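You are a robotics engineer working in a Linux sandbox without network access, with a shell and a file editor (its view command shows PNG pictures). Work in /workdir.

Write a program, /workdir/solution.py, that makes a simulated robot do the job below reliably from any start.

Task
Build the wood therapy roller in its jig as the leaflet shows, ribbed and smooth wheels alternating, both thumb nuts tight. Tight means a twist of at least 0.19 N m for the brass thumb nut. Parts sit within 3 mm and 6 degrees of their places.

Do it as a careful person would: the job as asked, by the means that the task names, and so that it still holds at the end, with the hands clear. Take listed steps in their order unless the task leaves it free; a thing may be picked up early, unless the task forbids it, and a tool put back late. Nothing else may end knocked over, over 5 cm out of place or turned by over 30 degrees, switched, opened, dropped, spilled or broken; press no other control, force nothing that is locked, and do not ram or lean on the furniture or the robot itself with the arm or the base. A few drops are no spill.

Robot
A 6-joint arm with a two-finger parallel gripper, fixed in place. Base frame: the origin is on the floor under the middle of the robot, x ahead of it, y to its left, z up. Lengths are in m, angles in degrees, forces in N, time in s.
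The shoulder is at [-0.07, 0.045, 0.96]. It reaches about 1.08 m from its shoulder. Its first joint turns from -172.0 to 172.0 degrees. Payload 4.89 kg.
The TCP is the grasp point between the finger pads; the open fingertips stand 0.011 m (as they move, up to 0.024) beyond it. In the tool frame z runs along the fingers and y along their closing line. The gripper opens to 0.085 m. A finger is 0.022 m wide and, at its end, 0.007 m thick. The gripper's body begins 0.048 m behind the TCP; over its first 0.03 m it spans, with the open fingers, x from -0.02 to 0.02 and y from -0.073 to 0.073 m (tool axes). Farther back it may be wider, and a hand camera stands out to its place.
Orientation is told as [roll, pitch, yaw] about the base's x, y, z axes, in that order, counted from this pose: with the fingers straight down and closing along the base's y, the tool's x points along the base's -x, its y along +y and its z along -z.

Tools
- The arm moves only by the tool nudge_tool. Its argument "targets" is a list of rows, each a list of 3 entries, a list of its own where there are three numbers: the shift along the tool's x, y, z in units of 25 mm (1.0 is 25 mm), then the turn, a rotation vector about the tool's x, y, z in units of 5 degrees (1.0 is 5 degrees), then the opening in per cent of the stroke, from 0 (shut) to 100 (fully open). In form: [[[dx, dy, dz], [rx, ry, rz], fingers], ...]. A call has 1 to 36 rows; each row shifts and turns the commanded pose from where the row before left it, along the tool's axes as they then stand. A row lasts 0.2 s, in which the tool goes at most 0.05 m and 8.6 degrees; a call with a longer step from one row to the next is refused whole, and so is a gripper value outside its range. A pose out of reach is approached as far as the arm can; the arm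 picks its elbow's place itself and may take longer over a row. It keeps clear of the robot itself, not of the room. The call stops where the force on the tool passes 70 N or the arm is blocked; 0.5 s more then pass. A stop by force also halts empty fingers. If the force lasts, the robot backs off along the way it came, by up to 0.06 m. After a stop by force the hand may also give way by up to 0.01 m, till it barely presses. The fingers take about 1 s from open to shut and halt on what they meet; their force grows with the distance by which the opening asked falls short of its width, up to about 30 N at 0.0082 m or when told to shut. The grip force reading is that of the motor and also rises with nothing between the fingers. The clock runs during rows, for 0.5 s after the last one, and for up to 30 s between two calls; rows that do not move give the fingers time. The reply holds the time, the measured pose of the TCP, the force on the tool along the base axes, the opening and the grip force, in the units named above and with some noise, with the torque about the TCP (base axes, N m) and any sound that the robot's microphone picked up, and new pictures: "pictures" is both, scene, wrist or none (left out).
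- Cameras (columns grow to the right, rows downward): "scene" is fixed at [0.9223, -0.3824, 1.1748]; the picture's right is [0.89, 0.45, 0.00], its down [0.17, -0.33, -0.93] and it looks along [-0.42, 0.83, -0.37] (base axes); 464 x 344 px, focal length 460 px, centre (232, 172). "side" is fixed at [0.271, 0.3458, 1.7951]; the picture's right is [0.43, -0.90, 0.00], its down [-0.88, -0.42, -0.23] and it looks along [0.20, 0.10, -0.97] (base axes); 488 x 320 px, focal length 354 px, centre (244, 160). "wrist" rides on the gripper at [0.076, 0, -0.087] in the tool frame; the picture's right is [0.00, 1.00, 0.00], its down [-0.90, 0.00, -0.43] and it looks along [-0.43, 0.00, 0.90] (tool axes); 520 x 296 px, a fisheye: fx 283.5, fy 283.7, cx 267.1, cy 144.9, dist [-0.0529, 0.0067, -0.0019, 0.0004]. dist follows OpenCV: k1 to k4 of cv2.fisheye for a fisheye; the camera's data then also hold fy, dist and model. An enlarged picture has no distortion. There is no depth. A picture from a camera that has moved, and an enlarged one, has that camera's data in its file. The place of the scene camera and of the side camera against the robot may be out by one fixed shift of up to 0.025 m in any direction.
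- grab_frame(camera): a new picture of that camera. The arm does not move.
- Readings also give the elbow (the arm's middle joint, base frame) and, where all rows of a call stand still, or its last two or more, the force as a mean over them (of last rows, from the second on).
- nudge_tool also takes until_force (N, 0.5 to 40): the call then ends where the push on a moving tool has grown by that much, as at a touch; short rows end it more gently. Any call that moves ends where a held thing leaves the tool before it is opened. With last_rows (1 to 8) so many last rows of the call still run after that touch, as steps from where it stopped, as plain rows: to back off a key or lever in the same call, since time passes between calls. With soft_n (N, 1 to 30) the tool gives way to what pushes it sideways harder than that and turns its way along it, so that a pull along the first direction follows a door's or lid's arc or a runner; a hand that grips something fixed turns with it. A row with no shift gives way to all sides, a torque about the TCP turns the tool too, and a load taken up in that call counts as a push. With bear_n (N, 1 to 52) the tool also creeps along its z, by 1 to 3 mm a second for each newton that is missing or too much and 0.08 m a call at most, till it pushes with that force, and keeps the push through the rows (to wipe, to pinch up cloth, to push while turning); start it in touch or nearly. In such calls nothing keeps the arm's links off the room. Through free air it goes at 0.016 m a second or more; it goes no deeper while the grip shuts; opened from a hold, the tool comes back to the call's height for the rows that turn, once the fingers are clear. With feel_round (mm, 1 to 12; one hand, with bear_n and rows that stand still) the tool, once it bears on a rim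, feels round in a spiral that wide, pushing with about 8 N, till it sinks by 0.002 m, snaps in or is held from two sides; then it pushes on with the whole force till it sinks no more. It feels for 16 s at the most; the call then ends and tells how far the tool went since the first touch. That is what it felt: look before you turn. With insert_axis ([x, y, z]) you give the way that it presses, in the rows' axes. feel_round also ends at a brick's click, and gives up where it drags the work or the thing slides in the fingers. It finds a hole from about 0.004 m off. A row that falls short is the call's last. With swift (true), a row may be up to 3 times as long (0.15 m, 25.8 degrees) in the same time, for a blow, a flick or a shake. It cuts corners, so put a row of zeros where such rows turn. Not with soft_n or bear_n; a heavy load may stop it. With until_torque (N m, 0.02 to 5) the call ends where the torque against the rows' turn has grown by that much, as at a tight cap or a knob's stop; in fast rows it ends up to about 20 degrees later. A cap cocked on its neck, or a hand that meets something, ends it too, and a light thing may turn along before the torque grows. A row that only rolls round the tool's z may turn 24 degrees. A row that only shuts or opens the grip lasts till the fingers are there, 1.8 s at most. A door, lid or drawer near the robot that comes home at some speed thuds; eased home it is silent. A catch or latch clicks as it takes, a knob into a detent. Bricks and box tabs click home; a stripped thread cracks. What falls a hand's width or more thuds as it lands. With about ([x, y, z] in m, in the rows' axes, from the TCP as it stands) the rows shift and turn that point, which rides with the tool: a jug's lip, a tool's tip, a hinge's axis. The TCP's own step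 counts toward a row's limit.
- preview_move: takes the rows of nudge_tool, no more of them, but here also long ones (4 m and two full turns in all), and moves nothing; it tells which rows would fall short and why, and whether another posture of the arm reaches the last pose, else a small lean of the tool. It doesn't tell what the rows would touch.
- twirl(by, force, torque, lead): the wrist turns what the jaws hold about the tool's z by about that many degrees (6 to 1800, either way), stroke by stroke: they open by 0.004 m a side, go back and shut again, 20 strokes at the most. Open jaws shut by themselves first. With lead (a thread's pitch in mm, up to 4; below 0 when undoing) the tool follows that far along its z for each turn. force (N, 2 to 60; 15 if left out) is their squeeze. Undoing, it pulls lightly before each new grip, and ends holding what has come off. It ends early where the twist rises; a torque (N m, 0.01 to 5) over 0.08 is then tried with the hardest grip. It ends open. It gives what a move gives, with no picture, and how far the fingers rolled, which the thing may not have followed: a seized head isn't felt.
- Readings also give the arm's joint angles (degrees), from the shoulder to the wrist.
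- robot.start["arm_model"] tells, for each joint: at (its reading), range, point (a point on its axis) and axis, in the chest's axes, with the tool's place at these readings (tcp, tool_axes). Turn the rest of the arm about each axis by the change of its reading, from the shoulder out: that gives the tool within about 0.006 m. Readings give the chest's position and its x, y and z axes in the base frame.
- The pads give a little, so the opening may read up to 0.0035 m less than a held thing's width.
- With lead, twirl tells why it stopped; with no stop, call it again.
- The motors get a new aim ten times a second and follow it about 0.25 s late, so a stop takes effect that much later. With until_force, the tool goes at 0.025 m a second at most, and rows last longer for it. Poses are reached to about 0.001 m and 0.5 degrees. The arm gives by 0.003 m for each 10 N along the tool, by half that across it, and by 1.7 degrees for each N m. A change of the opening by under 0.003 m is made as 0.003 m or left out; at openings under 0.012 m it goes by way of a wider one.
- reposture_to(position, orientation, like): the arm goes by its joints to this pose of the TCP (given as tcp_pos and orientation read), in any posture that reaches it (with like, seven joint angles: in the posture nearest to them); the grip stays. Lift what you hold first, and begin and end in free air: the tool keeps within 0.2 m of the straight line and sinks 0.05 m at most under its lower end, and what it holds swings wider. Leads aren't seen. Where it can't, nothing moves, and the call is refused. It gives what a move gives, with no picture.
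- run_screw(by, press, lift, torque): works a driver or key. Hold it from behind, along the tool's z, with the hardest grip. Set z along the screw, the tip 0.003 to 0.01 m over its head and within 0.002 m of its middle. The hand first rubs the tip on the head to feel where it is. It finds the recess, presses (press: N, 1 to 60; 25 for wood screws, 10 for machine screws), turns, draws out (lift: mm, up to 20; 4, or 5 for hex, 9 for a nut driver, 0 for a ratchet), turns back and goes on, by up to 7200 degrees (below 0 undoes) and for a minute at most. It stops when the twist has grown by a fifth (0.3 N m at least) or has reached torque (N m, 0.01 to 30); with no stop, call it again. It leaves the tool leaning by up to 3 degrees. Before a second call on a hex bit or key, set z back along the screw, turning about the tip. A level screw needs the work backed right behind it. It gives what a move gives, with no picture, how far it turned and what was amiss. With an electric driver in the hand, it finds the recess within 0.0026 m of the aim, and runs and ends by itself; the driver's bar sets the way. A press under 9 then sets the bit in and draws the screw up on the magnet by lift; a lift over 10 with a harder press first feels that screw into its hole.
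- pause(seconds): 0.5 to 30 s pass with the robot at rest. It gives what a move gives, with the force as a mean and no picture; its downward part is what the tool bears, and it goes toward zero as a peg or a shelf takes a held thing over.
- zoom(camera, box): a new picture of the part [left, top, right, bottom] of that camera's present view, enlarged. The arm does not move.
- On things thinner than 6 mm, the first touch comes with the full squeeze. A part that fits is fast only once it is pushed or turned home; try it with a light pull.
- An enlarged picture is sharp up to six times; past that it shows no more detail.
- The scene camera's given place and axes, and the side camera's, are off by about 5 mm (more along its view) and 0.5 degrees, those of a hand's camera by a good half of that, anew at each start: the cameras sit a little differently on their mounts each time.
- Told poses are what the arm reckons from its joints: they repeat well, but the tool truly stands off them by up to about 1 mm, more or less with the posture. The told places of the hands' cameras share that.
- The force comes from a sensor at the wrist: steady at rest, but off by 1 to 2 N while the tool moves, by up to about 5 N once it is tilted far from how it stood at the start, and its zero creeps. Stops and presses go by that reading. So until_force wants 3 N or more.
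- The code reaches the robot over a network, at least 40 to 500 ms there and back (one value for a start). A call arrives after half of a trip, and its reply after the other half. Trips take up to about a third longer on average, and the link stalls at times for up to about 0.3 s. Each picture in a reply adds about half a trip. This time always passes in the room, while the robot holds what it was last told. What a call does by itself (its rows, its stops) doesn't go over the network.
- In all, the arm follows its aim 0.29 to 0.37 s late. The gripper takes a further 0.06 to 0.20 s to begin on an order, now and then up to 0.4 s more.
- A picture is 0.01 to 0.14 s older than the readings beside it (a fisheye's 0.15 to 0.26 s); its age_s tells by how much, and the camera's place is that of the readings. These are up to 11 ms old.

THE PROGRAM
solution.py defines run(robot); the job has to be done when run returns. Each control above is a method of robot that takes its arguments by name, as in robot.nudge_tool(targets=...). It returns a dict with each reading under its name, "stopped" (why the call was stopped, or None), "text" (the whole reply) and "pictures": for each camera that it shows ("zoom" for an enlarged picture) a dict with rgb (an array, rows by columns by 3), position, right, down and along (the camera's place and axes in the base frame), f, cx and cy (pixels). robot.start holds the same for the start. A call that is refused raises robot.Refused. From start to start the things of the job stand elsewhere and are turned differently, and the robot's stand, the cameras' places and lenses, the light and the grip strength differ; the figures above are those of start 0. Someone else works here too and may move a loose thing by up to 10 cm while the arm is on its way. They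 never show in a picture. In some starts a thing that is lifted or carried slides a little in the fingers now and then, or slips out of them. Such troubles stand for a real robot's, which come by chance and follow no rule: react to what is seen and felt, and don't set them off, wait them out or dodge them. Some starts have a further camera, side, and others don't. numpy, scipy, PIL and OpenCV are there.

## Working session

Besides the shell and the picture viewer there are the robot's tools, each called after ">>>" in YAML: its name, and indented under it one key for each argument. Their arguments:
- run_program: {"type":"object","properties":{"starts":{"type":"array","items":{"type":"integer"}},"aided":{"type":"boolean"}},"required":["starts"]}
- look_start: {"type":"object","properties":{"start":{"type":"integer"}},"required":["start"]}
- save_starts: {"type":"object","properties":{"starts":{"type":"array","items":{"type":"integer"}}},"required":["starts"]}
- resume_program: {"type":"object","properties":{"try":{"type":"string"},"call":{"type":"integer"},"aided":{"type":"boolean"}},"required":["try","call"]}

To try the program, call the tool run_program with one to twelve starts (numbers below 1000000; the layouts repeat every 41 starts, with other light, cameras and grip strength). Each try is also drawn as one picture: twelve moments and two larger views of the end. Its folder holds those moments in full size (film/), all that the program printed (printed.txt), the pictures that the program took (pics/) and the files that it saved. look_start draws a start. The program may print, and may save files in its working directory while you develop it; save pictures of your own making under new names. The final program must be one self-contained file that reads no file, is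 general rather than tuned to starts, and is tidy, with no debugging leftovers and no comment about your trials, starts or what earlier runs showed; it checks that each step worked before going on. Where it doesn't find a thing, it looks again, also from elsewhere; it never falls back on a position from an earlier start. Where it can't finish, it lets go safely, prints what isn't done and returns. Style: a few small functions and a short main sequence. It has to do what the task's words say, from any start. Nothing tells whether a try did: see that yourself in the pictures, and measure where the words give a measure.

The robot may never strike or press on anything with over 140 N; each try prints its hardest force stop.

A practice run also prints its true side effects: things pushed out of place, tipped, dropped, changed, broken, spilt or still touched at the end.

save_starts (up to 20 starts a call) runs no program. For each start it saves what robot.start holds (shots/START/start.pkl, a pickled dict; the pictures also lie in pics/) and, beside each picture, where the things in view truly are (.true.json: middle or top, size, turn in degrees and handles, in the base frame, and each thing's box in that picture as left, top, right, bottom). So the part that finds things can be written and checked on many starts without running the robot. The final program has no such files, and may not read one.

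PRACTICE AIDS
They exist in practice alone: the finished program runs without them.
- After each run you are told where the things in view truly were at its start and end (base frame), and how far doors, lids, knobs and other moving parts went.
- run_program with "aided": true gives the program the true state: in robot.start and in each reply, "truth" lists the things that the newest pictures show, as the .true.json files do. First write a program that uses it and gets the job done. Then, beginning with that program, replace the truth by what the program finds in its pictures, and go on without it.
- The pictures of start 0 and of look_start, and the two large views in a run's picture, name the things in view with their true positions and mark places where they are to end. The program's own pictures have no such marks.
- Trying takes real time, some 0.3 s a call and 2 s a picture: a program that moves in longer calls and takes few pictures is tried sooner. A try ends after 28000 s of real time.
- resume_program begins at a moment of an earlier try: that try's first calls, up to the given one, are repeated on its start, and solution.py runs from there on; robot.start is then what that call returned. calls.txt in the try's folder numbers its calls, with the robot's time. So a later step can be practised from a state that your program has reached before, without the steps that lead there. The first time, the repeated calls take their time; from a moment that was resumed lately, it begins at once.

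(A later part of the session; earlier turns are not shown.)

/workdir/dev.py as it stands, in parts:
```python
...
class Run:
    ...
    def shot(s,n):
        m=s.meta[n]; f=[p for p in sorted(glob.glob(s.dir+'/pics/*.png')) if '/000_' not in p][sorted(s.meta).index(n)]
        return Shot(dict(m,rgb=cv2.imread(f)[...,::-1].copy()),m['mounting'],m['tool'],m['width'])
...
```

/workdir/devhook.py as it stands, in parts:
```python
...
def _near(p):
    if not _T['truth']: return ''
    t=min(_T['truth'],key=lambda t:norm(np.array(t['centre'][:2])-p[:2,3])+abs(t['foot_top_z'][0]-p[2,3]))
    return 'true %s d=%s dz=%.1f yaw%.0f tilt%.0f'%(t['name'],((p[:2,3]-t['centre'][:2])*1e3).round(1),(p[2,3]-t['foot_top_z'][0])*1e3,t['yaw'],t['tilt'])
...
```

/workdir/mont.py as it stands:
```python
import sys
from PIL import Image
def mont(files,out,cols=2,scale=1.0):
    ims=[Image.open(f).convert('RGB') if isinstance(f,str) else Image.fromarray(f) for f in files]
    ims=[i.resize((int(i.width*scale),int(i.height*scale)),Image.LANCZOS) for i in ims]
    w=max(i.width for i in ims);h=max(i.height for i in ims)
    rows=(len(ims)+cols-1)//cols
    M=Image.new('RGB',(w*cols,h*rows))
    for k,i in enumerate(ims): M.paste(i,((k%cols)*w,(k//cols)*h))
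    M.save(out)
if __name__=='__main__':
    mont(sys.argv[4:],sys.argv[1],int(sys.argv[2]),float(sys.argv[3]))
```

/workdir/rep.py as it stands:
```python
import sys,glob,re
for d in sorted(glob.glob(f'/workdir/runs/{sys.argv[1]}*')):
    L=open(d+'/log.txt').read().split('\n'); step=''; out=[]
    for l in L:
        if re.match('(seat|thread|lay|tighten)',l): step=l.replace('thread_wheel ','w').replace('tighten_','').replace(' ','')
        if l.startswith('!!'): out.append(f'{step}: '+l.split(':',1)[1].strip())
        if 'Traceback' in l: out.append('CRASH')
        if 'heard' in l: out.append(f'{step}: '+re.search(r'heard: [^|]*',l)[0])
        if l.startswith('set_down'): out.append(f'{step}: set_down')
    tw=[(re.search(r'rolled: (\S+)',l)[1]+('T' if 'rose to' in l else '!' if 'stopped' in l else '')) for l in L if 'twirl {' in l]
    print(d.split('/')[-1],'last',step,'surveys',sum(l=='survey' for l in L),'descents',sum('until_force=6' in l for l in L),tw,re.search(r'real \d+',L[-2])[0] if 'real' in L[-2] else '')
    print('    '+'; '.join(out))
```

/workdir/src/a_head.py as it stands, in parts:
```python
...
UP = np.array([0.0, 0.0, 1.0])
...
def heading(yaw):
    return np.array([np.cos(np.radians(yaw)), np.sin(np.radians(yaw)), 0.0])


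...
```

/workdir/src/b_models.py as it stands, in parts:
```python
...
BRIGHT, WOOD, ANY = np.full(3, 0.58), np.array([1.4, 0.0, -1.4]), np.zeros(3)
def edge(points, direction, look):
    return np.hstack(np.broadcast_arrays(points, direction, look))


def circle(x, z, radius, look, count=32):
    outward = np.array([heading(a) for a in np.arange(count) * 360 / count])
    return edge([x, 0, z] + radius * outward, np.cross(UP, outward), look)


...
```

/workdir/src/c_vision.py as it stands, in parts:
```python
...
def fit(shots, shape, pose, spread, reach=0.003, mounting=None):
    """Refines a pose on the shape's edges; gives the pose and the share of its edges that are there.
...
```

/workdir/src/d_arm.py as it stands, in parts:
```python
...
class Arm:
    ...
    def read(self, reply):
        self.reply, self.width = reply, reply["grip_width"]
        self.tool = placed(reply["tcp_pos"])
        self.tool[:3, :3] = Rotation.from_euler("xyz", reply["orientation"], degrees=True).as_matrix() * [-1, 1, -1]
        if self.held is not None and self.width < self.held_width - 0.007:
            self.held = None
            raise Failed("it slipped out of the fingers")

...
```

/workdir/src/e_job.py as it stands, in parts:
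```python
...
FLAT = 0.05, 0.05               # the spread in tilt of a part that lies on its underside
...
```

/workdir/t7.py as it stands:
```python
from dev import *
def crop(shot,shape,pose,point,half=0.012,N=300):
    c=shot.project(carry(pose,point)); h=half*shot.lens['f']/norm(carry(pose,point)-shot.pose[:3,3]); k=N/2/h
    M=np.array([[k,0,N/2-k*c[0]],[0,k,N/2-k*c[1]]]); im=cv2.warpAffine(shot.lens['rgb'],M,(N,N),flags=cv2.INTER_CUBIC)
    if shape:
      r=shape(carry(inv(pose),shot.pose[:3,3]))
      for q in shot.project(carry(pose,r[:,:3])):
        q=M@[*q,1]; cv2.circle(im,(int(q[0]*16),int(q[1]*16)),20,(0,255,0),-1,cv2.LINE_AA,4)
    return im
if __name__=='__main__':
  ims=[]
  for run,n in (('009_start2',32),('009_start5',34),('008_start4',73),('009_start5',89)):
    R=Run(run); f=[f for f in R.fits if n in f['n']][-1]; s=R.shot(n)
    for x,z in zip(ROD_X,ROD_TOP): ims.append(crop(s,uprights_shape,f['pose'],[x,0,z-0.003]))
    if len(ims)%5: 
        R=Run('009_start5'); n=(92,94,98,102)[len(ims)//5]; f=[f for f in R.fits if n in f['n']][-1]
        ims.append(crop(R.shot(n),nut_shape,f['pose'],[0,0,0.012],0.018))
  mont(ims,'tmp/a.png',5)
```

>>> run_program:
  starts: [0,3,5,10]
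  aided: true

```text
start 0: the program ran to its end; ended at 698 s after 411 calls; force stops 0; side effects: none; picture: runs/011_start0/film.png
truly, at the start (base frame, m): roller jig middle [0.635, 0.461, 0.751], turned 172.0 degrees; roller frame middle [0.747, 0.26, 0.805], turned 42.0 degrees; side bar middle [0.791, 0.212, 0.751], turned 42.0 degrees; ribbed pale wheel middle [0.37, 0.624, 0.754], turned -45.0 degrees; smooth dark wheel middle [0.265, 0.624, 0.754], turned -45.0 degrees; ribbed pale wheel middle [0.422, 0.781, 0.754], turned -45.0 degrees; smooth dark wheel middle [0.422, 0.677, 0.754], turned -45.0 degrees; ribbed pale wheel middle [0.37, 0.52, 0.754], turned -45.0 degrees; smooth dark wheel middle [0.536, 0.81, 0.75], turned 72.0 degrees; ribbed pale wheel middle [0.317, 0.572, 0.754], turned -45.0 degrees; smooth dark wheel middle [0.37, 0.729, 0.754], turned -45.0 degrees; ribbed pale wheel middle [0.474, 0.624, 0.754], turned -45.0 degrees; smooth dark wheel middle [0.306, 0.685, 0.754], turned 31.0 degrees; ribbed pale wheel middle [0.474, 0.729, 0.754], turned -45.0 degrees; smooth dark wheel middle [0.422, 0.572, 0.754], turned -45.0 degrees; brass thumb nut middle [0.798, 0.143, 0.751], turned -48.0 degrees
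truly, at the end (base frame, m): roller jig middle [0.635, 0.461, 0.751], turned 172.0 degrees; roller frame middle [0.636, 0.461, 0.816], turned 172.0 degrees; side bar middle [0.777, 0.252, 0.751], turned 8.0 degrees; ribbed pale wheel middle [0.61, 0.465, 0.799], turned -114.0 degrees; smooth dark wheel middle [0.265, 0.624, 0.754], turned -45.0 degrees; ribbed pale wheel middle [0.422, 0.781, 0.754], turned -45.0 degrees; smooth dark wheel middle [0.422, 0.677, 0.754], turned -45.0 degrees; ribbed pale wheel middle [0.662, 0.458, 0.779], turned -130.0 degrees; smooth dark wheel middle [0.61, 0.465, 0.779], turned -20.0 degrees; ribbed pale wheel middle [0.559, 0.472, 0.779], turned -118.0 degrees; smooth dark wheel middle [0.559, 0.472, 0.799], turned -39.0 degrees; ribbed pale wheel middle [0.662, 0.458, 0.819], turned -46.0 degrees; smooth dark wheel middle [0.306, 0.685, 0.754], turned 31.0 degrees; ribbed pale wheel middle [0.474, 0.729, 0.754], turned -45.0 degrees; smooth dark wheel middle [0.662, 0.458, 0.799], turned -41.0 degrees; brass thumb nut middle [0.8, 0.149, 0.751], turned -46.0 degrees
Not done: the fingers missed the smooth wheel

start 3: the program ran to its end; ended at 816 s after 615 calls; force stops 0; side effects: none; picture: runs/011_start3/film.png
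truly, at the start (base frame, m): roller jig middle [0.685, 0.466, 0.751], turned 70.0 degrees; roller frame middle [0.878, 0.279, 0.805], turned 53.0 degrees; side bar middle [0.929, 0.24, 0.751], turned 53.0 degrees; ribbed pale wheel middle [0.543, 0.662, 0.754], turned -9.0 degrees; smooth dark wheel middle [0.407, 0.624, 0.754], turned -45.0 degrees; ribbed pale wheel middle [0.57, 0.767, 0.754], turned -51.0 degrees; smooth dark wheel middle [0.7, 0.779, 0.75], turned -112.0 degrees; ribbed pale wheel middle [0.511, 0.52, 0.754], turned -45.0 degrees; smooth dark wheel middle [0.668, 0.677, 0.754], turned -45.0 degrees; ribbed pale wheel middle [0.459, 0.572, 0.754], turned -45.0 degrees; smooth dark wheel middle [0.511, 0.729, 0.754], turned -45.0 degrees; ribbed pale wheel middle [0.616, 0.624, 0.754], turned -45.0 degrees; smooth dark wheel middle [0.459, 0.677, 0.754], turned -45.0 degrees; ribbed pale wheel middle [0.616, 0.729, 0.754], turned -45.0 degrees; smooth dark wheel middle [0.564, 0.572, 0.754], turned -45.0 degrees; brass thumb nut middle [0.949, 0.174, 0.751], turned -37.0 degrees
truly, at the end (base frame, m): roller jig middle [0.685, 0.466, 0.751], turned 70.0 degrees; roller frame middle [0.686, 0.467, 0.816], turned 71.0 degrees; side bar middle [0.928, 0.242, 0.751], turned 53.0 degrees; ribbed pale wheel middle [0.694, 0.491, 0.799], turned 5.0 degrees; smooth dark wheel middle [0.712, 0.541, 0.839], turned -3.0 degrees; ribbed pale wheel middle [0.694, 0.491, 0.839], turned -38.0 degrees; smooth dark wheel middle [0.677, 0.442, 0.839], turned -37.0 degrees; ribbed pale wheel middle [0.677, 0.443, 0.779], turned -51.0 degrees; smooth dark wheel middle [0.694, 0.492, 0.819], turned 15.0 degrees; ribbed pale wheel middle [0.711, 0.54, 0.779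], turned -29.0 degrees; smooth dark wheel middle [0.712, 0.54, 0.799], turned 39.0 degrees; ribbed pale wheel middle [0.677, 0.442, 0.819], turned 34.0 degrees; smooth dark wheel middle [0.677, 0.443, 0.799], turned 37.0 degrees; ribbed pale wheel middle [0.711, 0.541, 0.819], turned 26.0 degrees; smooth dark wheel middle [0.694, 0.491, 0.779], turned 35.0 degrees; brass thumb nut middle [0.95, 0.174, 0.751], turned -37.0 degrees
Not done: the jig has been moved

start 5: the program ran to its end; ended at 986 s after 489 calls; force stops 0; side effects: none; picture: runs/011_start5/film.png
truly, at the start (base frame, m): roller jig middle [0.603, 0.465, 0.751], turned -170.0 degrees; roller frame middle [0.809, 0.327, 0.805], turned 44.0 degrees; side bar middle [0.854, 0.28, 0.751], turned 44.0 degrees; ribbed pale wheel middle [0.405, 0.66, 0.754], turned -45.0 degrees; smooth dark wheel middle [0.301, 0.66, 0.754], turned -45.0 degrees; ribbed pale wheel middle [0.457, 0.817, 0.754], turned -45.0 degrees; smooth dark wheel middle [0.457, 0.712, 0.754], turned -45.0 degrees; ribbed pale wheel middle [0.386, 0.552, 0.754], turned -117.0 degrees; smooth dark wheel middle [0.572, 0.722, 0.754], turned -105.0 degrees; ribbed pale wheel middle [0.353, 0.607, 0.754], turned -45.0 degrees; smooth dark wheel middle [0.405, 0.764, 0.754], turned -45.0 degrees; ribbed pale wheel middle [0.51, 0.66, 0.754], turned -45.0 degrees; smooth dark wheel middle [0.353, 0.712, 0.754], turned -45.0 degrees; ribbed pale wheel middle [0.51, 0.764, 0.754], turned -45.0 degrees; smooth dark wheel middle [0.457, 0.607, 0.754], turned -45.0 degrees; brass thumb nut middle [0.864, 0.212, 0.751], turned -46.0 degrees
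truly, at the end (base frame, m): roller jig middle [0.603, 0.465, 0.751], turned -170.0 degrees; roller frame middle [0.604, 0.464, 0.816], turned -170.0 degrees; side bar middle [0.854, 0.28, 0.751], turned 44.0 degrees; ribbed pale wheel middle [0.405, 0.66, 0.754], turned -45.0 degrees; smooth dark wheel middle [0.301, 0.659, 0.754], turned -52.0 degrees; ribbed pale wheel middle [0.458, 0.817, 0.754], turned -45.0 degrees; smooth dark wheel middle [0.63, 0.469, 0.779], turned -96.0 degrees; ribbed pale wheel middle [0.579, 0.459, 0.779], turned -159.0 degrees; smooth dark wheel middle [0.572, 0.722, 0.754], turned -105.0 degrees; ribbed pale wheel middle [0.356, 0.609, 0.754], turned -44.0 degrees; smooth dark wheel middle [0.405, 0.764, 0.754], turned -45.0 degrees; ribbed pale wheel middle [0.51, 0.66, 0.754], turned -45.0 degrees; smooth dark wheel middle [0.353, 0.712, 0.754], turned -45.0 degrees; ribbed pale wheel middle [0.51, 0.764, 0.754], turned -45.0 degrees; smooth dark wheel middle [0.459, 0.606, 0.754], turned -49.0 degrees; brass thumb nut middle [0.864, 0.212, 0.751], turned -46.0 degrees
Not done: the ribbed wheel does not go into its place

start 10: the program ran to its end; ended at 781 s after 550 calls; force stops 0; side effects: none; picture: runs/011_start10/film.png
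truly, at the start (base frame, m): roller jig middle [0.737, 0.468, 0.751], turned -124.0 degrees; roller frame middle [0.894, 0.318, 0.805], turned 15.0 degrees; side bar middle [0.911, 0.255, 0.751], turned 15.0 degrees; ribbed pale wheel middle [0.51, 0.626, 0.754], turned -46.0 degrees; smooth dark wheel middle [0.385, 0.634, 0.754], turned 43.0 degrees; ribbed pale wheel middle [0.564, 0.783, 0.754], turned -46.0 degrees; smooth dark wheel middle [0.563, 0.678, 0.754], turned -46.0 degrees; ribbed pale wheel middle [0.51, 0.522, 0.754], turned -46.0 degrees; smooth dark wheel middle [0.667, 0.77, 0.75], turned 126.0 degrees; ribbed pale wheel middle [0.458, 0.574, 0.754], turned -46.0 degrees; smooth dark wheel middle [0.511, 0.731, 0.754], turned -46.0 degrees; ribbed pale wheel middle [0.633, 0.62, 0.754], turned 22.0 degrees; smooth dark wheel middle [0.469, 0.68, 0.754], turned -31.0 degrees; ribbed pale wheel middle [0.616, 0.73, 0.754], turned -46.0 degrees; smooth dark wheel middle [0.562, 0.574, 0.754], turned -46.0 degrees; brass thumb nut middle [0.888, 0.19, 0.751], turned -75.0 degrees
truly, at the end (base frame, m): roller jig middle [0.737, 0.468, 0.751], turned -124.0 degrees; roller frame middle [0.738, 0.469, 0.816], turned -125.0 degrees; side bar middle [0.911, 0.255, 0.751], turned 15.0 degrees; ribbed pale wheel middle [0.753, 0.491, 0.799], turned -49.0 degrees; smooth dark wheel middle [0.385, 0.634, 0.754], turned 43.0 degrees; ribbed pale wheel middle [0.564, 0.783, 0.754], turned -46.0 degrees; smooth dark wheel middle [0.562, 0.678, 0.754], turned -55.0 degrees; ribbed pale wheel middle [0.753, 0.49, 0.779], turned -67.0 degrees; smooth dark wheel middle [0.563, 0.677, 0.774], turned 137.0 degrees; ribbed pale wheel middle [0.694, 0.405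, 0.779], turned -55.0 degrees; smooth dark wheel middle [0.51, 0.732, 0.754], turned -47.0 degrees; ribbed pale wheel middle [0.633, 0.62, 0.754], turned 22.0 degrees; smooth dark wheel middle [0.723, 0.448, 0.799], turned 24.0 degrees; ribbed pale wheel middle [0.616, 0.73, 0.754], turned -46.0 degrees; smooth dark wheel middle [0.723, 0.448, 0.779], turned 14.0 degrees; brass thumb nut middle [0.888, 0.19, 0.751], turned -75.0 degrees
Not done: the smooth wheel has been moved
```

```bash
cd /workdir; python rep.py 011
```

```text
011_start0 last w22 surveys 7 descents 8 [] real 723
    w02: set_down; w22: the fingers missed the smooth wheel; w22: the fingers missed the smooth wheel; w22: the fingers missed the smooth wheel; w22: the fingers missed the smooth wheel; w22: the fingers missed the smooth wheel; w22: the fingers missed the smooth wheel
011_start10 last w13 surveys 1 descents 46 [] real 1097
    w11: the jig has been moved; w11: set_down; w13: the smooth wheel does not go into its place; w13: set_down; w13: the smooth wheel does not go into its place; w13: set_down; w13: the smooth wheel does not go into its place; w13: set_down; w13: the smooth wheel does not go into its place; w13: set_down; w13: the smooth wheel does not go into its place; w13: set_down; w13: set_down; w13: the smooth wheel has been moved
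011_start3 last lay_bar surveys 3 descents 17 [] real 992
    w02: the jig has been moved; w02: set_down; w22: the jig has been moved; w22: set_down; w31: set_down; w33: the jig has been moved; w33: set_down; lay_bar: the jig has been moved; lay_bar: set_down; lay_bar: the jig has been moved; lay_bar: set_down; lay_bar: the jig has been moved; lay_bar: set_down; lay_bar: the jig has been moved; lay_bar: set_down; lay_bar: the jig has been moved; lay_bar: set_down; lay_bar: the jig has been moved; lay_bar: set_down
011_start5 last w03 surveys 1 descents 52 [] real 1172
    w01: the jig has been moved; w01: set_down; w02: the jig has been moved; w02: set_down; w02: the jig has been moved; w02: set_down; w02: the jig has been moved; w02: set_down; w02: the jig has been moved; w02: set_down; w03: the ribbed wheel does not go into its place; w03: set_down; w03: the ribbed wheel does not go into its place; w03: set_down; w03: the ribbed wheel does not go into its place; w03: set_down; w03: the ribbed wheel does not go into its place; w03: set_down; w03: the ribbed wheel does not go into its place; w03: set_down; w03: the ribbed wheel does not go into its place; w03: set_down
```

```bash
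cd /workdir && echo JIG; grep -h 'fit jig_in_place' runs/011_start{3,5}/log.txt | sed 's/.*jig_shape//; s/true.*//' | cut -c1-75 | awk 'NR%3==0' | head -24; echo S0; sed -n '/^thread_wheel 2 2/,$p' runs/011_start0/log.txt | grep -v '^    #.*g100' | head -24 | cut -c1-190; echo S5;  sed -n '/^thread_wheel 0 3/,$p' runs/011_start5/log.txt | head -26 | cut -c1-170
```

```text
JIG
 [74] [683.6 462.6 740.4 y70.3 t0.0] q0.57 step [-3.5 -0.1  0.4] 
 [116] [684.8 465.8 740.4 y70.3 t0.0] q0.76 step [-0.1 -0.1  0.4] 
 [183] [684.6 465.6 740.3 y70.2 t0.0] q0.67 step [-0.3  0.   0.3] 
 [240] [684.4 466.1 740.4 y70.3 t0.0] q0.62 step [0.1 0.4 0.4] 
 [344] [685.1 465.7 740.4 y70.2 t0.0] q0.44 step [-0.1 -0.4  0.4] 
 [407] [684.6 466.3 740.5 y70.3 t0.0] q0.54 step [0.3 0.3 0.5] 
 [464] [684.6 466.3 740.1 y70.4 t0.0] q0.55 step [0.3 0.3 0.1] 
 [516] [684.1 465.6 740.0 y70.6 t0.0] q0.04 step [-0.5  0.5 -0. ] 
 [553] [684.4 466.2 740.2 y70.3 t0.0] q0.54 step [0.2 0.4 0.2] 
 [603] [685.1 463.1 740.0 y70.2 t0.0] q0.02 step [-2.6 -1.3 -0. ] 
 [48] [597.2 463.5 740.2 y10.1 t0.0] q0.58 step [-5.3 -0.1  0.2] 
 [90] [597.7 463.5 740.2 y10.2 t0.0] q0.60 step [-4.8 -0.2  0.2] 
 [123] [602.2 464.6 740.1 y10.2 t0.0] q0.74 step [-0.1  0.   0.1] 
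 [164] [598.3 463.8 740.2 y10.2 t0.0] q0.58 step [-4.2 -0.1  0.2] 
 [213] [602.1 464.4 740.1 y10.1 t0.0] q0.70 step [-0.3 -0.2  0.1] 
 [292] [602.2 464.7 740.0 y10.2 t0.0] q0.69 step [-0.1  0.2 -0. ] 
 [357] [601.9 464.3 740.1 y10.2 t0.0] q0.65 step [-0.5 -0.2  0.1] 
 [437] [602.5 464.6 740.2 y10.2 t0.0] q0.67 step [0.1 0.  0.2] 
S0
thread_wheel 2 2
survey
   candidates [(266, 624), (306, 686), (422, 676)]
  fit match bore_shape [256] [266.6 604.5 743.0 y0.0 t0.0] q0.33 step [-0.2 -0.7  0. ] true smooth dark wheel d=[  1.6 -19.5] dz=-1.0 yaw-45 tilt0
  fit match bore_shape [258] [292.3 669.9 743.0 y0.0 t0.0] q0.52 step [-0.6 -0.4 -0. ] true smooth dark wheel d=[-13.7 -15.1] dz=-1.0 yaw31 tilt0
   ribbing 0.113
  fit match bore_shape [260] [405.1 668.1 743.0 y-0.0 t0.0] q0.33 step [ 0.3  0.  -0. ] true smooth dark wheel d=[-16.9  -8.9] dz=-1.0 yaw-45 tilt0
survey
   candidates [(422, 676), (264, 624), (306, 684)]
  fit match bore_shape [270] [415.4 657.7 743.0 y-0.0 t0.0] q0.27 step [-0.2 -0.8 -0. ] true smooth dark wheel d=[ -6.6 -19.3] dz=-1.0 yaw-45 tilt0
  fit match bore_shape [272] [264.1 605.2 743.0 y-0.0 t0.0] q0.25 step [ 0. -0. -0.] true smooth dark wheel d=[ -0.9 -18.8] dz=-1.0 yaw-45 tilt0
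  fit match bore_shape [274] [291.7 671.0 743.0 y0.0 t0.0] q0.69 step [-0.4 -0.2 -0. ] true smooth dark wheel d=[-14.3 -14. ] dz=-1.0 yaw31 tilt0
   ribbing 0.113
survey
   candidates [(422, 676), (266, 624), (306, 686), (475, 730), (422, 783), (928, 748), (846, 266), (731, 162)]
  fit match bore_shape [284] [416.1 657.0 743.0 y0.0 t0.0] q0.29 step [-0.7 -0.7  0. ] true smooth dark wheel d=[ -5.9 -20. ] dz=-1.0 yaw-45 tilt0
  fit match bore_shape [286] [251.9 609.6 743.0 y-0.0 t0.0] q0.40 step [-0.1  0.4 -0. ] true smooth dark wheel d=[-13.1 -14.4] dz=-1.0 yaw-45 tilt0
  fit match bore_shape [288] [292.4 671.0 743.0 y-0.0 t0.0] q0.46 step [-0.5  0.3 -0. ] true smooth dark wheel d=[-13.6 -14. ] dz=-1.0 yaw31 tilt0
  fit match bore_shape [291] [475.2 729.2 743.0 y0.0 t0.0] q1.00 step [-0.1 -0.1  0. ] true ribbed pale wheel d=[1.2 0.2] dz=-1.0 yaw-45 tilt0
   ribbing 0.210
  fit match bore_shape [294] [422.8 781.7 743.0 y-0.0 t0.0] q1.00 step [-0.  -0.1  0. ] true ribbed pale wheel d=[0.8 0.7] dz=-1.0 yaw-45 tilt0
   ribbing 0.207
  fit match bore_shape [315] [910.5 772.1 743.0 y-0.0 t0.0] q0.21 step [0.2 1.2 0. ] true roller jig d=[275.5 311.1] dz=3.0 yaw172 tilt0
  fit match bore_shape [318] [848.6 263.2 743.0 y0.0 t0.0] q1.00 step [0.1 0.1 0. ] true side bar d=[57.6 51.2] dz=-1.0 yaw42 tilt0
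S5
thread_wheel 0 3
    #201 t408 rows10 g100  -> [361.8 630.3 919.8] [0.0, 0.3, 64.5] w85.1 F[0.4, 0.2, -0.4] 
  fit match bore_shape [202] [352.4 607.3 743.0 y0.0 t0.0] q1.00 step [0.1 0.2 0. ] true ribbed pale wheel d=[-0.6  0.3] dz=-1.0 yaw-45 tilt0
   ribbing 0.217
   clutter [ 0.  0.  0.  0.  3.  0.  9.  0. 16.  0. 24.  3. 33. 10. 38. 17. 33. 25. 25.]
    #203 t411 rows6 g67  -> [353.2 607.4 818.3] [0.2, -0.1, 64.5] w57.2 F[-0.5, 0.1, 0.4] 
  fit match bore_shape [204] [352.2 607.2 743.0 y0.0 t0.0] q1.00 step [ 0.1 -0.   0. ] true ribbed pale wheel d=[-0.8  0.2] dz=-1.0 yaw-45 tilt0
  fit grasp bore_shape [202, 204] [352.4 607.3 742.7 y0.0 t0.0] q1.00 step [-0.1  0.1 -0.3] true ribbed pale wheel d=[-0.6  0.3] dz=-1.3 yaw-45 tilt0
    #205 t414 rows6 g67 until_force=5 -> [352.4 606.6 783. ] [-0.1, -0.2, 64.1] w57.2 F[0.5, 0.2, 0.6] 
    #206 t416 rows4 g67 until_force=5 -> [352.7 607.5 768.7] [-0.3, 0.3, 64.1] w57.2 F[0.3, 0.4, -0.7] 
    #207 t420 rows1 g0  -> [352.8 607.5 768.9] [-0.3, 0.3, 64.1] w41.9 F[0.0, 0.7, 0.2] 
  fit measure_held bore_shape [208] [352.1 606.9 743.3 y64.2 t1.0] q1.00 step [-0.7  0.6  0.2] true ribbed pale wheel d=[-0.9 -0.1] dz=-0.7 yaw-45 tilt0
    #209 t422 rows5 g0  -> [352.6 607.5 798.7] [-0.3, 0.3, 64.1] w41.9 F[-0.3, 0.2, -0.6] 
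    #210 t424 rows6 g0  -> [352.2 608.  920.5] [-0.3, 0.3, 64.1] w41.9 F[-0.3, 0.5, -0.1] 
    #211 t428 rows11 g0  -> [681.6 479.3 920.7] [-0.1, 0.2, 10.5] w41.9 F[-0.3, -0.3, 0.0] 
  fit measure_held bore_shape [212] [680.2 479.7 895.3 y10.6 t0.6] q1.00 step [-0.1  0.   0.2] true ribbed pale wheel d=[-0.8  0.7] dz=-0.7 yaw-98 tilt0
  fit jig_in_place jig_shape [213] [602.1 464.4 740.1 y10.1 t0.0] q0.70 step [-0.3 -0.2  0.1] true roller jig d=[-0.9 -0.6] dz=0.1 yaw-170 tilt0
    #214 t431 rows4 g0 until_force=5 -> [680.8 479.4 906.3] [0.0, 0.2, 10.0] w41.9 F[-0.6, 0.3, 0.0] 
    #215 t433 rows9 g0 until_force=6 -> [681.2 479.6 874.9] [-0.5, 0.3, 10.0] w41.9 F[-0.1, 0.0, 1.2] stopped in row 5: the force on the tool changed by as much as was as
    #216 t435 rows2 g0  -> [680.9 479.3 878.8] [-0.5, 0.3, 10.0] w41.9 F[-0.9, 0.1, -0.6] 
    #217 t437 rows5 g0 until_force=5 -> [681.1 479.2 906.1] [-0.5, 0.3, 10.0] w41.9 F[-0.2, 0.3, -0.6] 
    #218 t440 rows9 g0 until_force=6 -> [680.7 479.6 875. ] [-0.1, 0.6, 10.0] w41.9 F[-0.2, 1.0, 0.9] stopped in row 5: the force on the tool changed by as much as was as
    #219 t441 rows2 g0  -> [680.6 479.6 878.9] [-0.1, 0.6, 10.0] w41.9 F[-0.1, 0.1, 0.0] 
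    #220 t444 rows5 g0 until_force=5 -> [682.9 479.4 906. ] [-0.2, 0.1, 10.0] w41.9 F[0.3, 0.7, -0.8] 
    #221 t446 rows9 g0 until_force=6 -> [682.8 479.6 884.2] [-0.2, 0.2, 10.0] w41.9 F[-3.1, 0.5, -0.9] stopped in row 4: the force on the tool changed by as much as was a
    #222 t447 rows2 g0  -> [683.  479.3 888.2] [-0.2, 0.1, 10.0] w41.9 F[-2.5, 0.6, -1.6] 
```

```bash
cd /workdir && cat > t8.py <<'E'
from dev import *
from t7 import crop
def torus(R,a,b):
    def shape(eye):
        out=np.array([heading(t) for t in np.arange(48)*7.5])
        sight=eye-(0.010*UP+(R-a)*out)
        n=out*sight[:,2:]-UP*(out*sight).sum(1,keepdims=True); n/=norm(n,axis=1,keepdims=True)
        ab=np.array([a,a,b]); p=0.010*UP+(R-a)*out+n*ab**2/norm(n*ab,axis=1,keepdims=True)
        return edge(p,np.roll(p,-1,0)/0.005-np.roll(p,1,0)/0.005,-BRIGHT)
    return shape
data=[]
for run in ('011_start3','011_start10','011_start5'):
    R=Run(run)
    for i,f in enumerate(R.fits):
        if f['who']=='grasp' and f['shape']=='bore_shape' and f['q']>0.8:
            t=min(f['truth'],key=lambda t:norm(np.array(t['centre'][:2])-f['pose'][:2,3]))
            g=R.fits[i+1]
            if 'smooth' in t['name'] and g['who']=='measure_held': 
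                p=f['pose'].copy(); p[2,3]=t['foot_top_z'][0]
                data.append(([R.shot(n) for n in f['n']+g['n']],p,f['pose']))
data=data[:18]; print(len(data),'bore z',np.array([(d[2]-d[1])[2,3]*1e3 for d in data]))
for prm in ((.0215,.01,.01),(.0215,.008,.01),(.0215,.006,.01),(.0215,.007,.009),(.0213,.008,.01)):
    out=[]
    for shots,p,_ in data:
        row=[]
        for S in ([shots[0]],[shots[1]],[shots[2]],shots[:2]):
            q,k=fit(S,torus(*prm),p,(3,3,20,*FLAT,0.01),0.002); row+=[(q-p)[2,3]*1e3,k]
        out.append(row)
    print(prm,np.mean(out,0),np.std(out,0)[::2])
sh=torus(.0215,.008,.01); ims=[]
for shots,p,_ in data[:1]+data[-1:]:
    for s in shots: ims.append(crop(s,sh,fit([s],sh,p,(3,3,.1,*FLAT,.01))[0],[0,0,0.01],0.03,400))
mont(ims,'tmp/a.png',3)
E
python t8.py
```

```text
2 bore z [-2.83 -0.83]
(0.0215, 0.01, 0.01) [5.51 0.79 2.61 0.83 1.76 0.6  2.31 0.66] [0.78 0.   1.46 0.32]
(0.0215, 0.008, 0.01) [3.72 0.89 2.22 0.8  1.45 0.79 1.08 0.76] [0.23 0.75 0.16 0.34]
(0.0215, 0.006, 0.01) [ 0.94  0.94  0.11  0.9  -0.58  0.74 -0.15  0.8 ] [0.17 0.1  0.4  0.37]
(0.0215, 0.007, 0.009) [4.42 0.83 1.87 0.84 1.6  0.62 1.75 0.7 ] [0.67 0.05 1.27 0.31]
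(0.0213, 0.008, 0.01) [5.78 0.9  3.23 0.8  1.9  0.79 2.08 0.64] [0.37 0.65 0.21 0.35]
```

View /workdir/tmp/a.png

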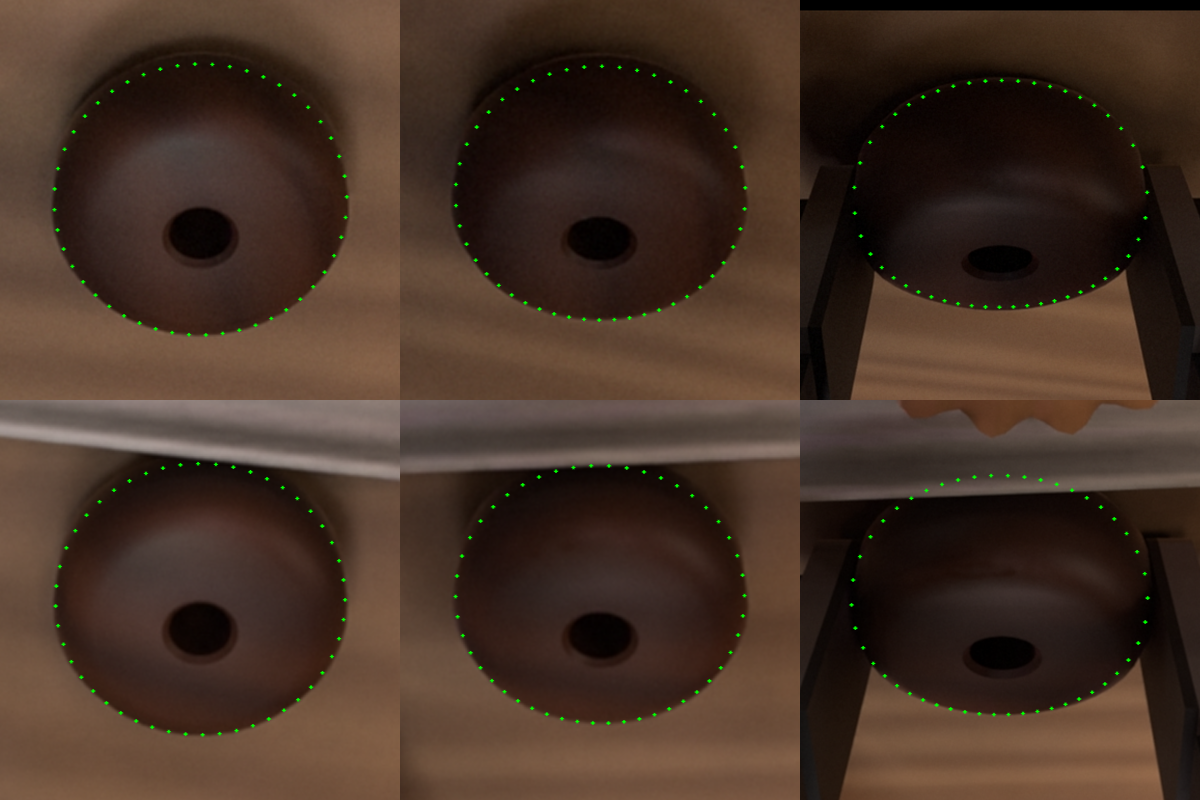

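```bash
cd /workdir && cat > t9.py <<'E'
exec(open('t8.py').read().split('data=[]')[0])
D={'smooth':[],'ribbed':[]}
for run in ('011_start3','011_start10','011_start0','011_start5'):
    R=Run(run); cnt={'smooth':0,'ribbed':0}
    for i,f in enumerate(R.fits[:-2]):
        if f['who']=='grasp' and f['shape']=='bore_shape':
            t=min(f['truth'],key=lambda t:norm(np.array(t['centre'][:2])-f['pose'][:2,3]))
            g=R.fits[i+1]; h=R.fits[i+2]; k=t['name'][:6]
            if k in D and g['who']=='measure_held'==h['who'] and cnt[k]<5: 
                p=f['pose'].copy(); p[2,3]=t['foot_top_z'][0]; cnt[k]+=1
                S=[R.shot(n) for n in f['n']+g['n']+h['n']]
                D[k].append((S,p,f['pose'],S[3].tool@inv(S[2].tool)@p))
def test(kind,shape,label):
    out=[]
    for shots,p,_,ph in D[kind]:
        row=[]
        for S,P in (([shots[0]],p),([shots[1]],p),([shots[2]],p),([shots[3]],ph),(shots[:2],p)):
            q,k=fit(S,shape,P,(3,3,20,*FLAT,0.01),0.002); row+=[(q-P)[2,3]*1e3,k]
        out.append(row)
    out=np.array(out); print(label,'dz',np.median(out,0)[::2],'sd',np.std(out,0)[::2],'q',out.mean(0)[1::2]); return out
if __name__=='__main__':
  for k in D: print(k,len(D[k]),np.array([(d[2]-d[1])[2,3]*1e3 for d in D[k]]))
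  for prm in ((.0215,.006,.01),(.0215,.005,.01),(.0215,.004,.009),(.0215,.005,.009),(.0216,.006,.01)): test('smooth',torus(*prm),prm)
  for z,r in ((.020,.0045),(.0192,.0045),(.0192,.0046),(.019,.0047)):
    test('ribbed',lambda e=None:circle(0,z,r,-BRIGHT,48),(z,r))
E
python t9.py
```

```text
smooth 18 [ 1.16  1.13  0.53  1.04 -1.49  0.52  0.91  1.27  1.6   1.24  1.63  0.57  0.52  0.21  0.33  0.27  0.4   0.66]
ribbed 17 [-0.75 -0.75 -1.65 -0.83 -1.27 -0.79 -0.05 -1.33  0.09 -0.27  0.67 -1.53 -1.43 -0.42 -1.31 -0.71 -0.97]
(0.0215, 0.006, 0.01) dz [1.03 0.56 1.12 1.63 0.35] sd [0.61 0.9  0.61 0.38 0.3 ] q [0.99 0.87 0.92 0.94 0.88]
(0.0215, 0.005, 0.01) dz [ 0.43 -0.16 -0.26  0.27 -0.13] sd [0.69 0.77 0.66 0.44 0.44] q [1.   0.87 0.91 0.94 0.88]
(0.0215, 0.004, 0.009) dz [ 0.43  0.14  0.22  0.77 -0.06] sd [0.65 0.8  0.58 0.37 0.43] q [0.99 0.89 0.93 0.94 0.89]
(0.0215, 0.005, 0.009) dz [1.11 0.94 1.76 2.28 0.52] sd [0.61 0.69 0.69 0.38 0.29] q [0.99 0.88 0.9  0.94 0.89]
(0.0216, 0.006, 0.01) dz [-0.11  0.09  0.72  1.22  0.03] sd [0.61 0.89 0.64 0.37 0.35] q [0.99 0.88 0.9  0.94 0.88]
(0.02, 0.0045) dz [ 0.35 -0.01  0.41  0.57 -0.8 ] sd [1.69 1.54 0.59 0.64 0.62] q [1.   1.   1.   1.   0.99]
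(0.0192, 0.0045) dz [ 1.15  0.82  1.19  1.38 -0.  ] sd [1.71 1.54 0.59 0.64 0.62] q [1.   1.   1.   1.   0.99]
(0.0192, 0.0046) dz [-4.14 -2.23 -0.78 -0.57 -0.2 ] sd [1.71 1.55 0.58 0.62 0.58] q [1.   1.   1.   1.   0.99]
(0.019, 0.0047) dz [-9.19 -5.08 -2.52 -2.35 -0.66] sd [1.75 1.57 0.58 0.61 0.54] q [1.   1.   1.   1.   0.95]
```

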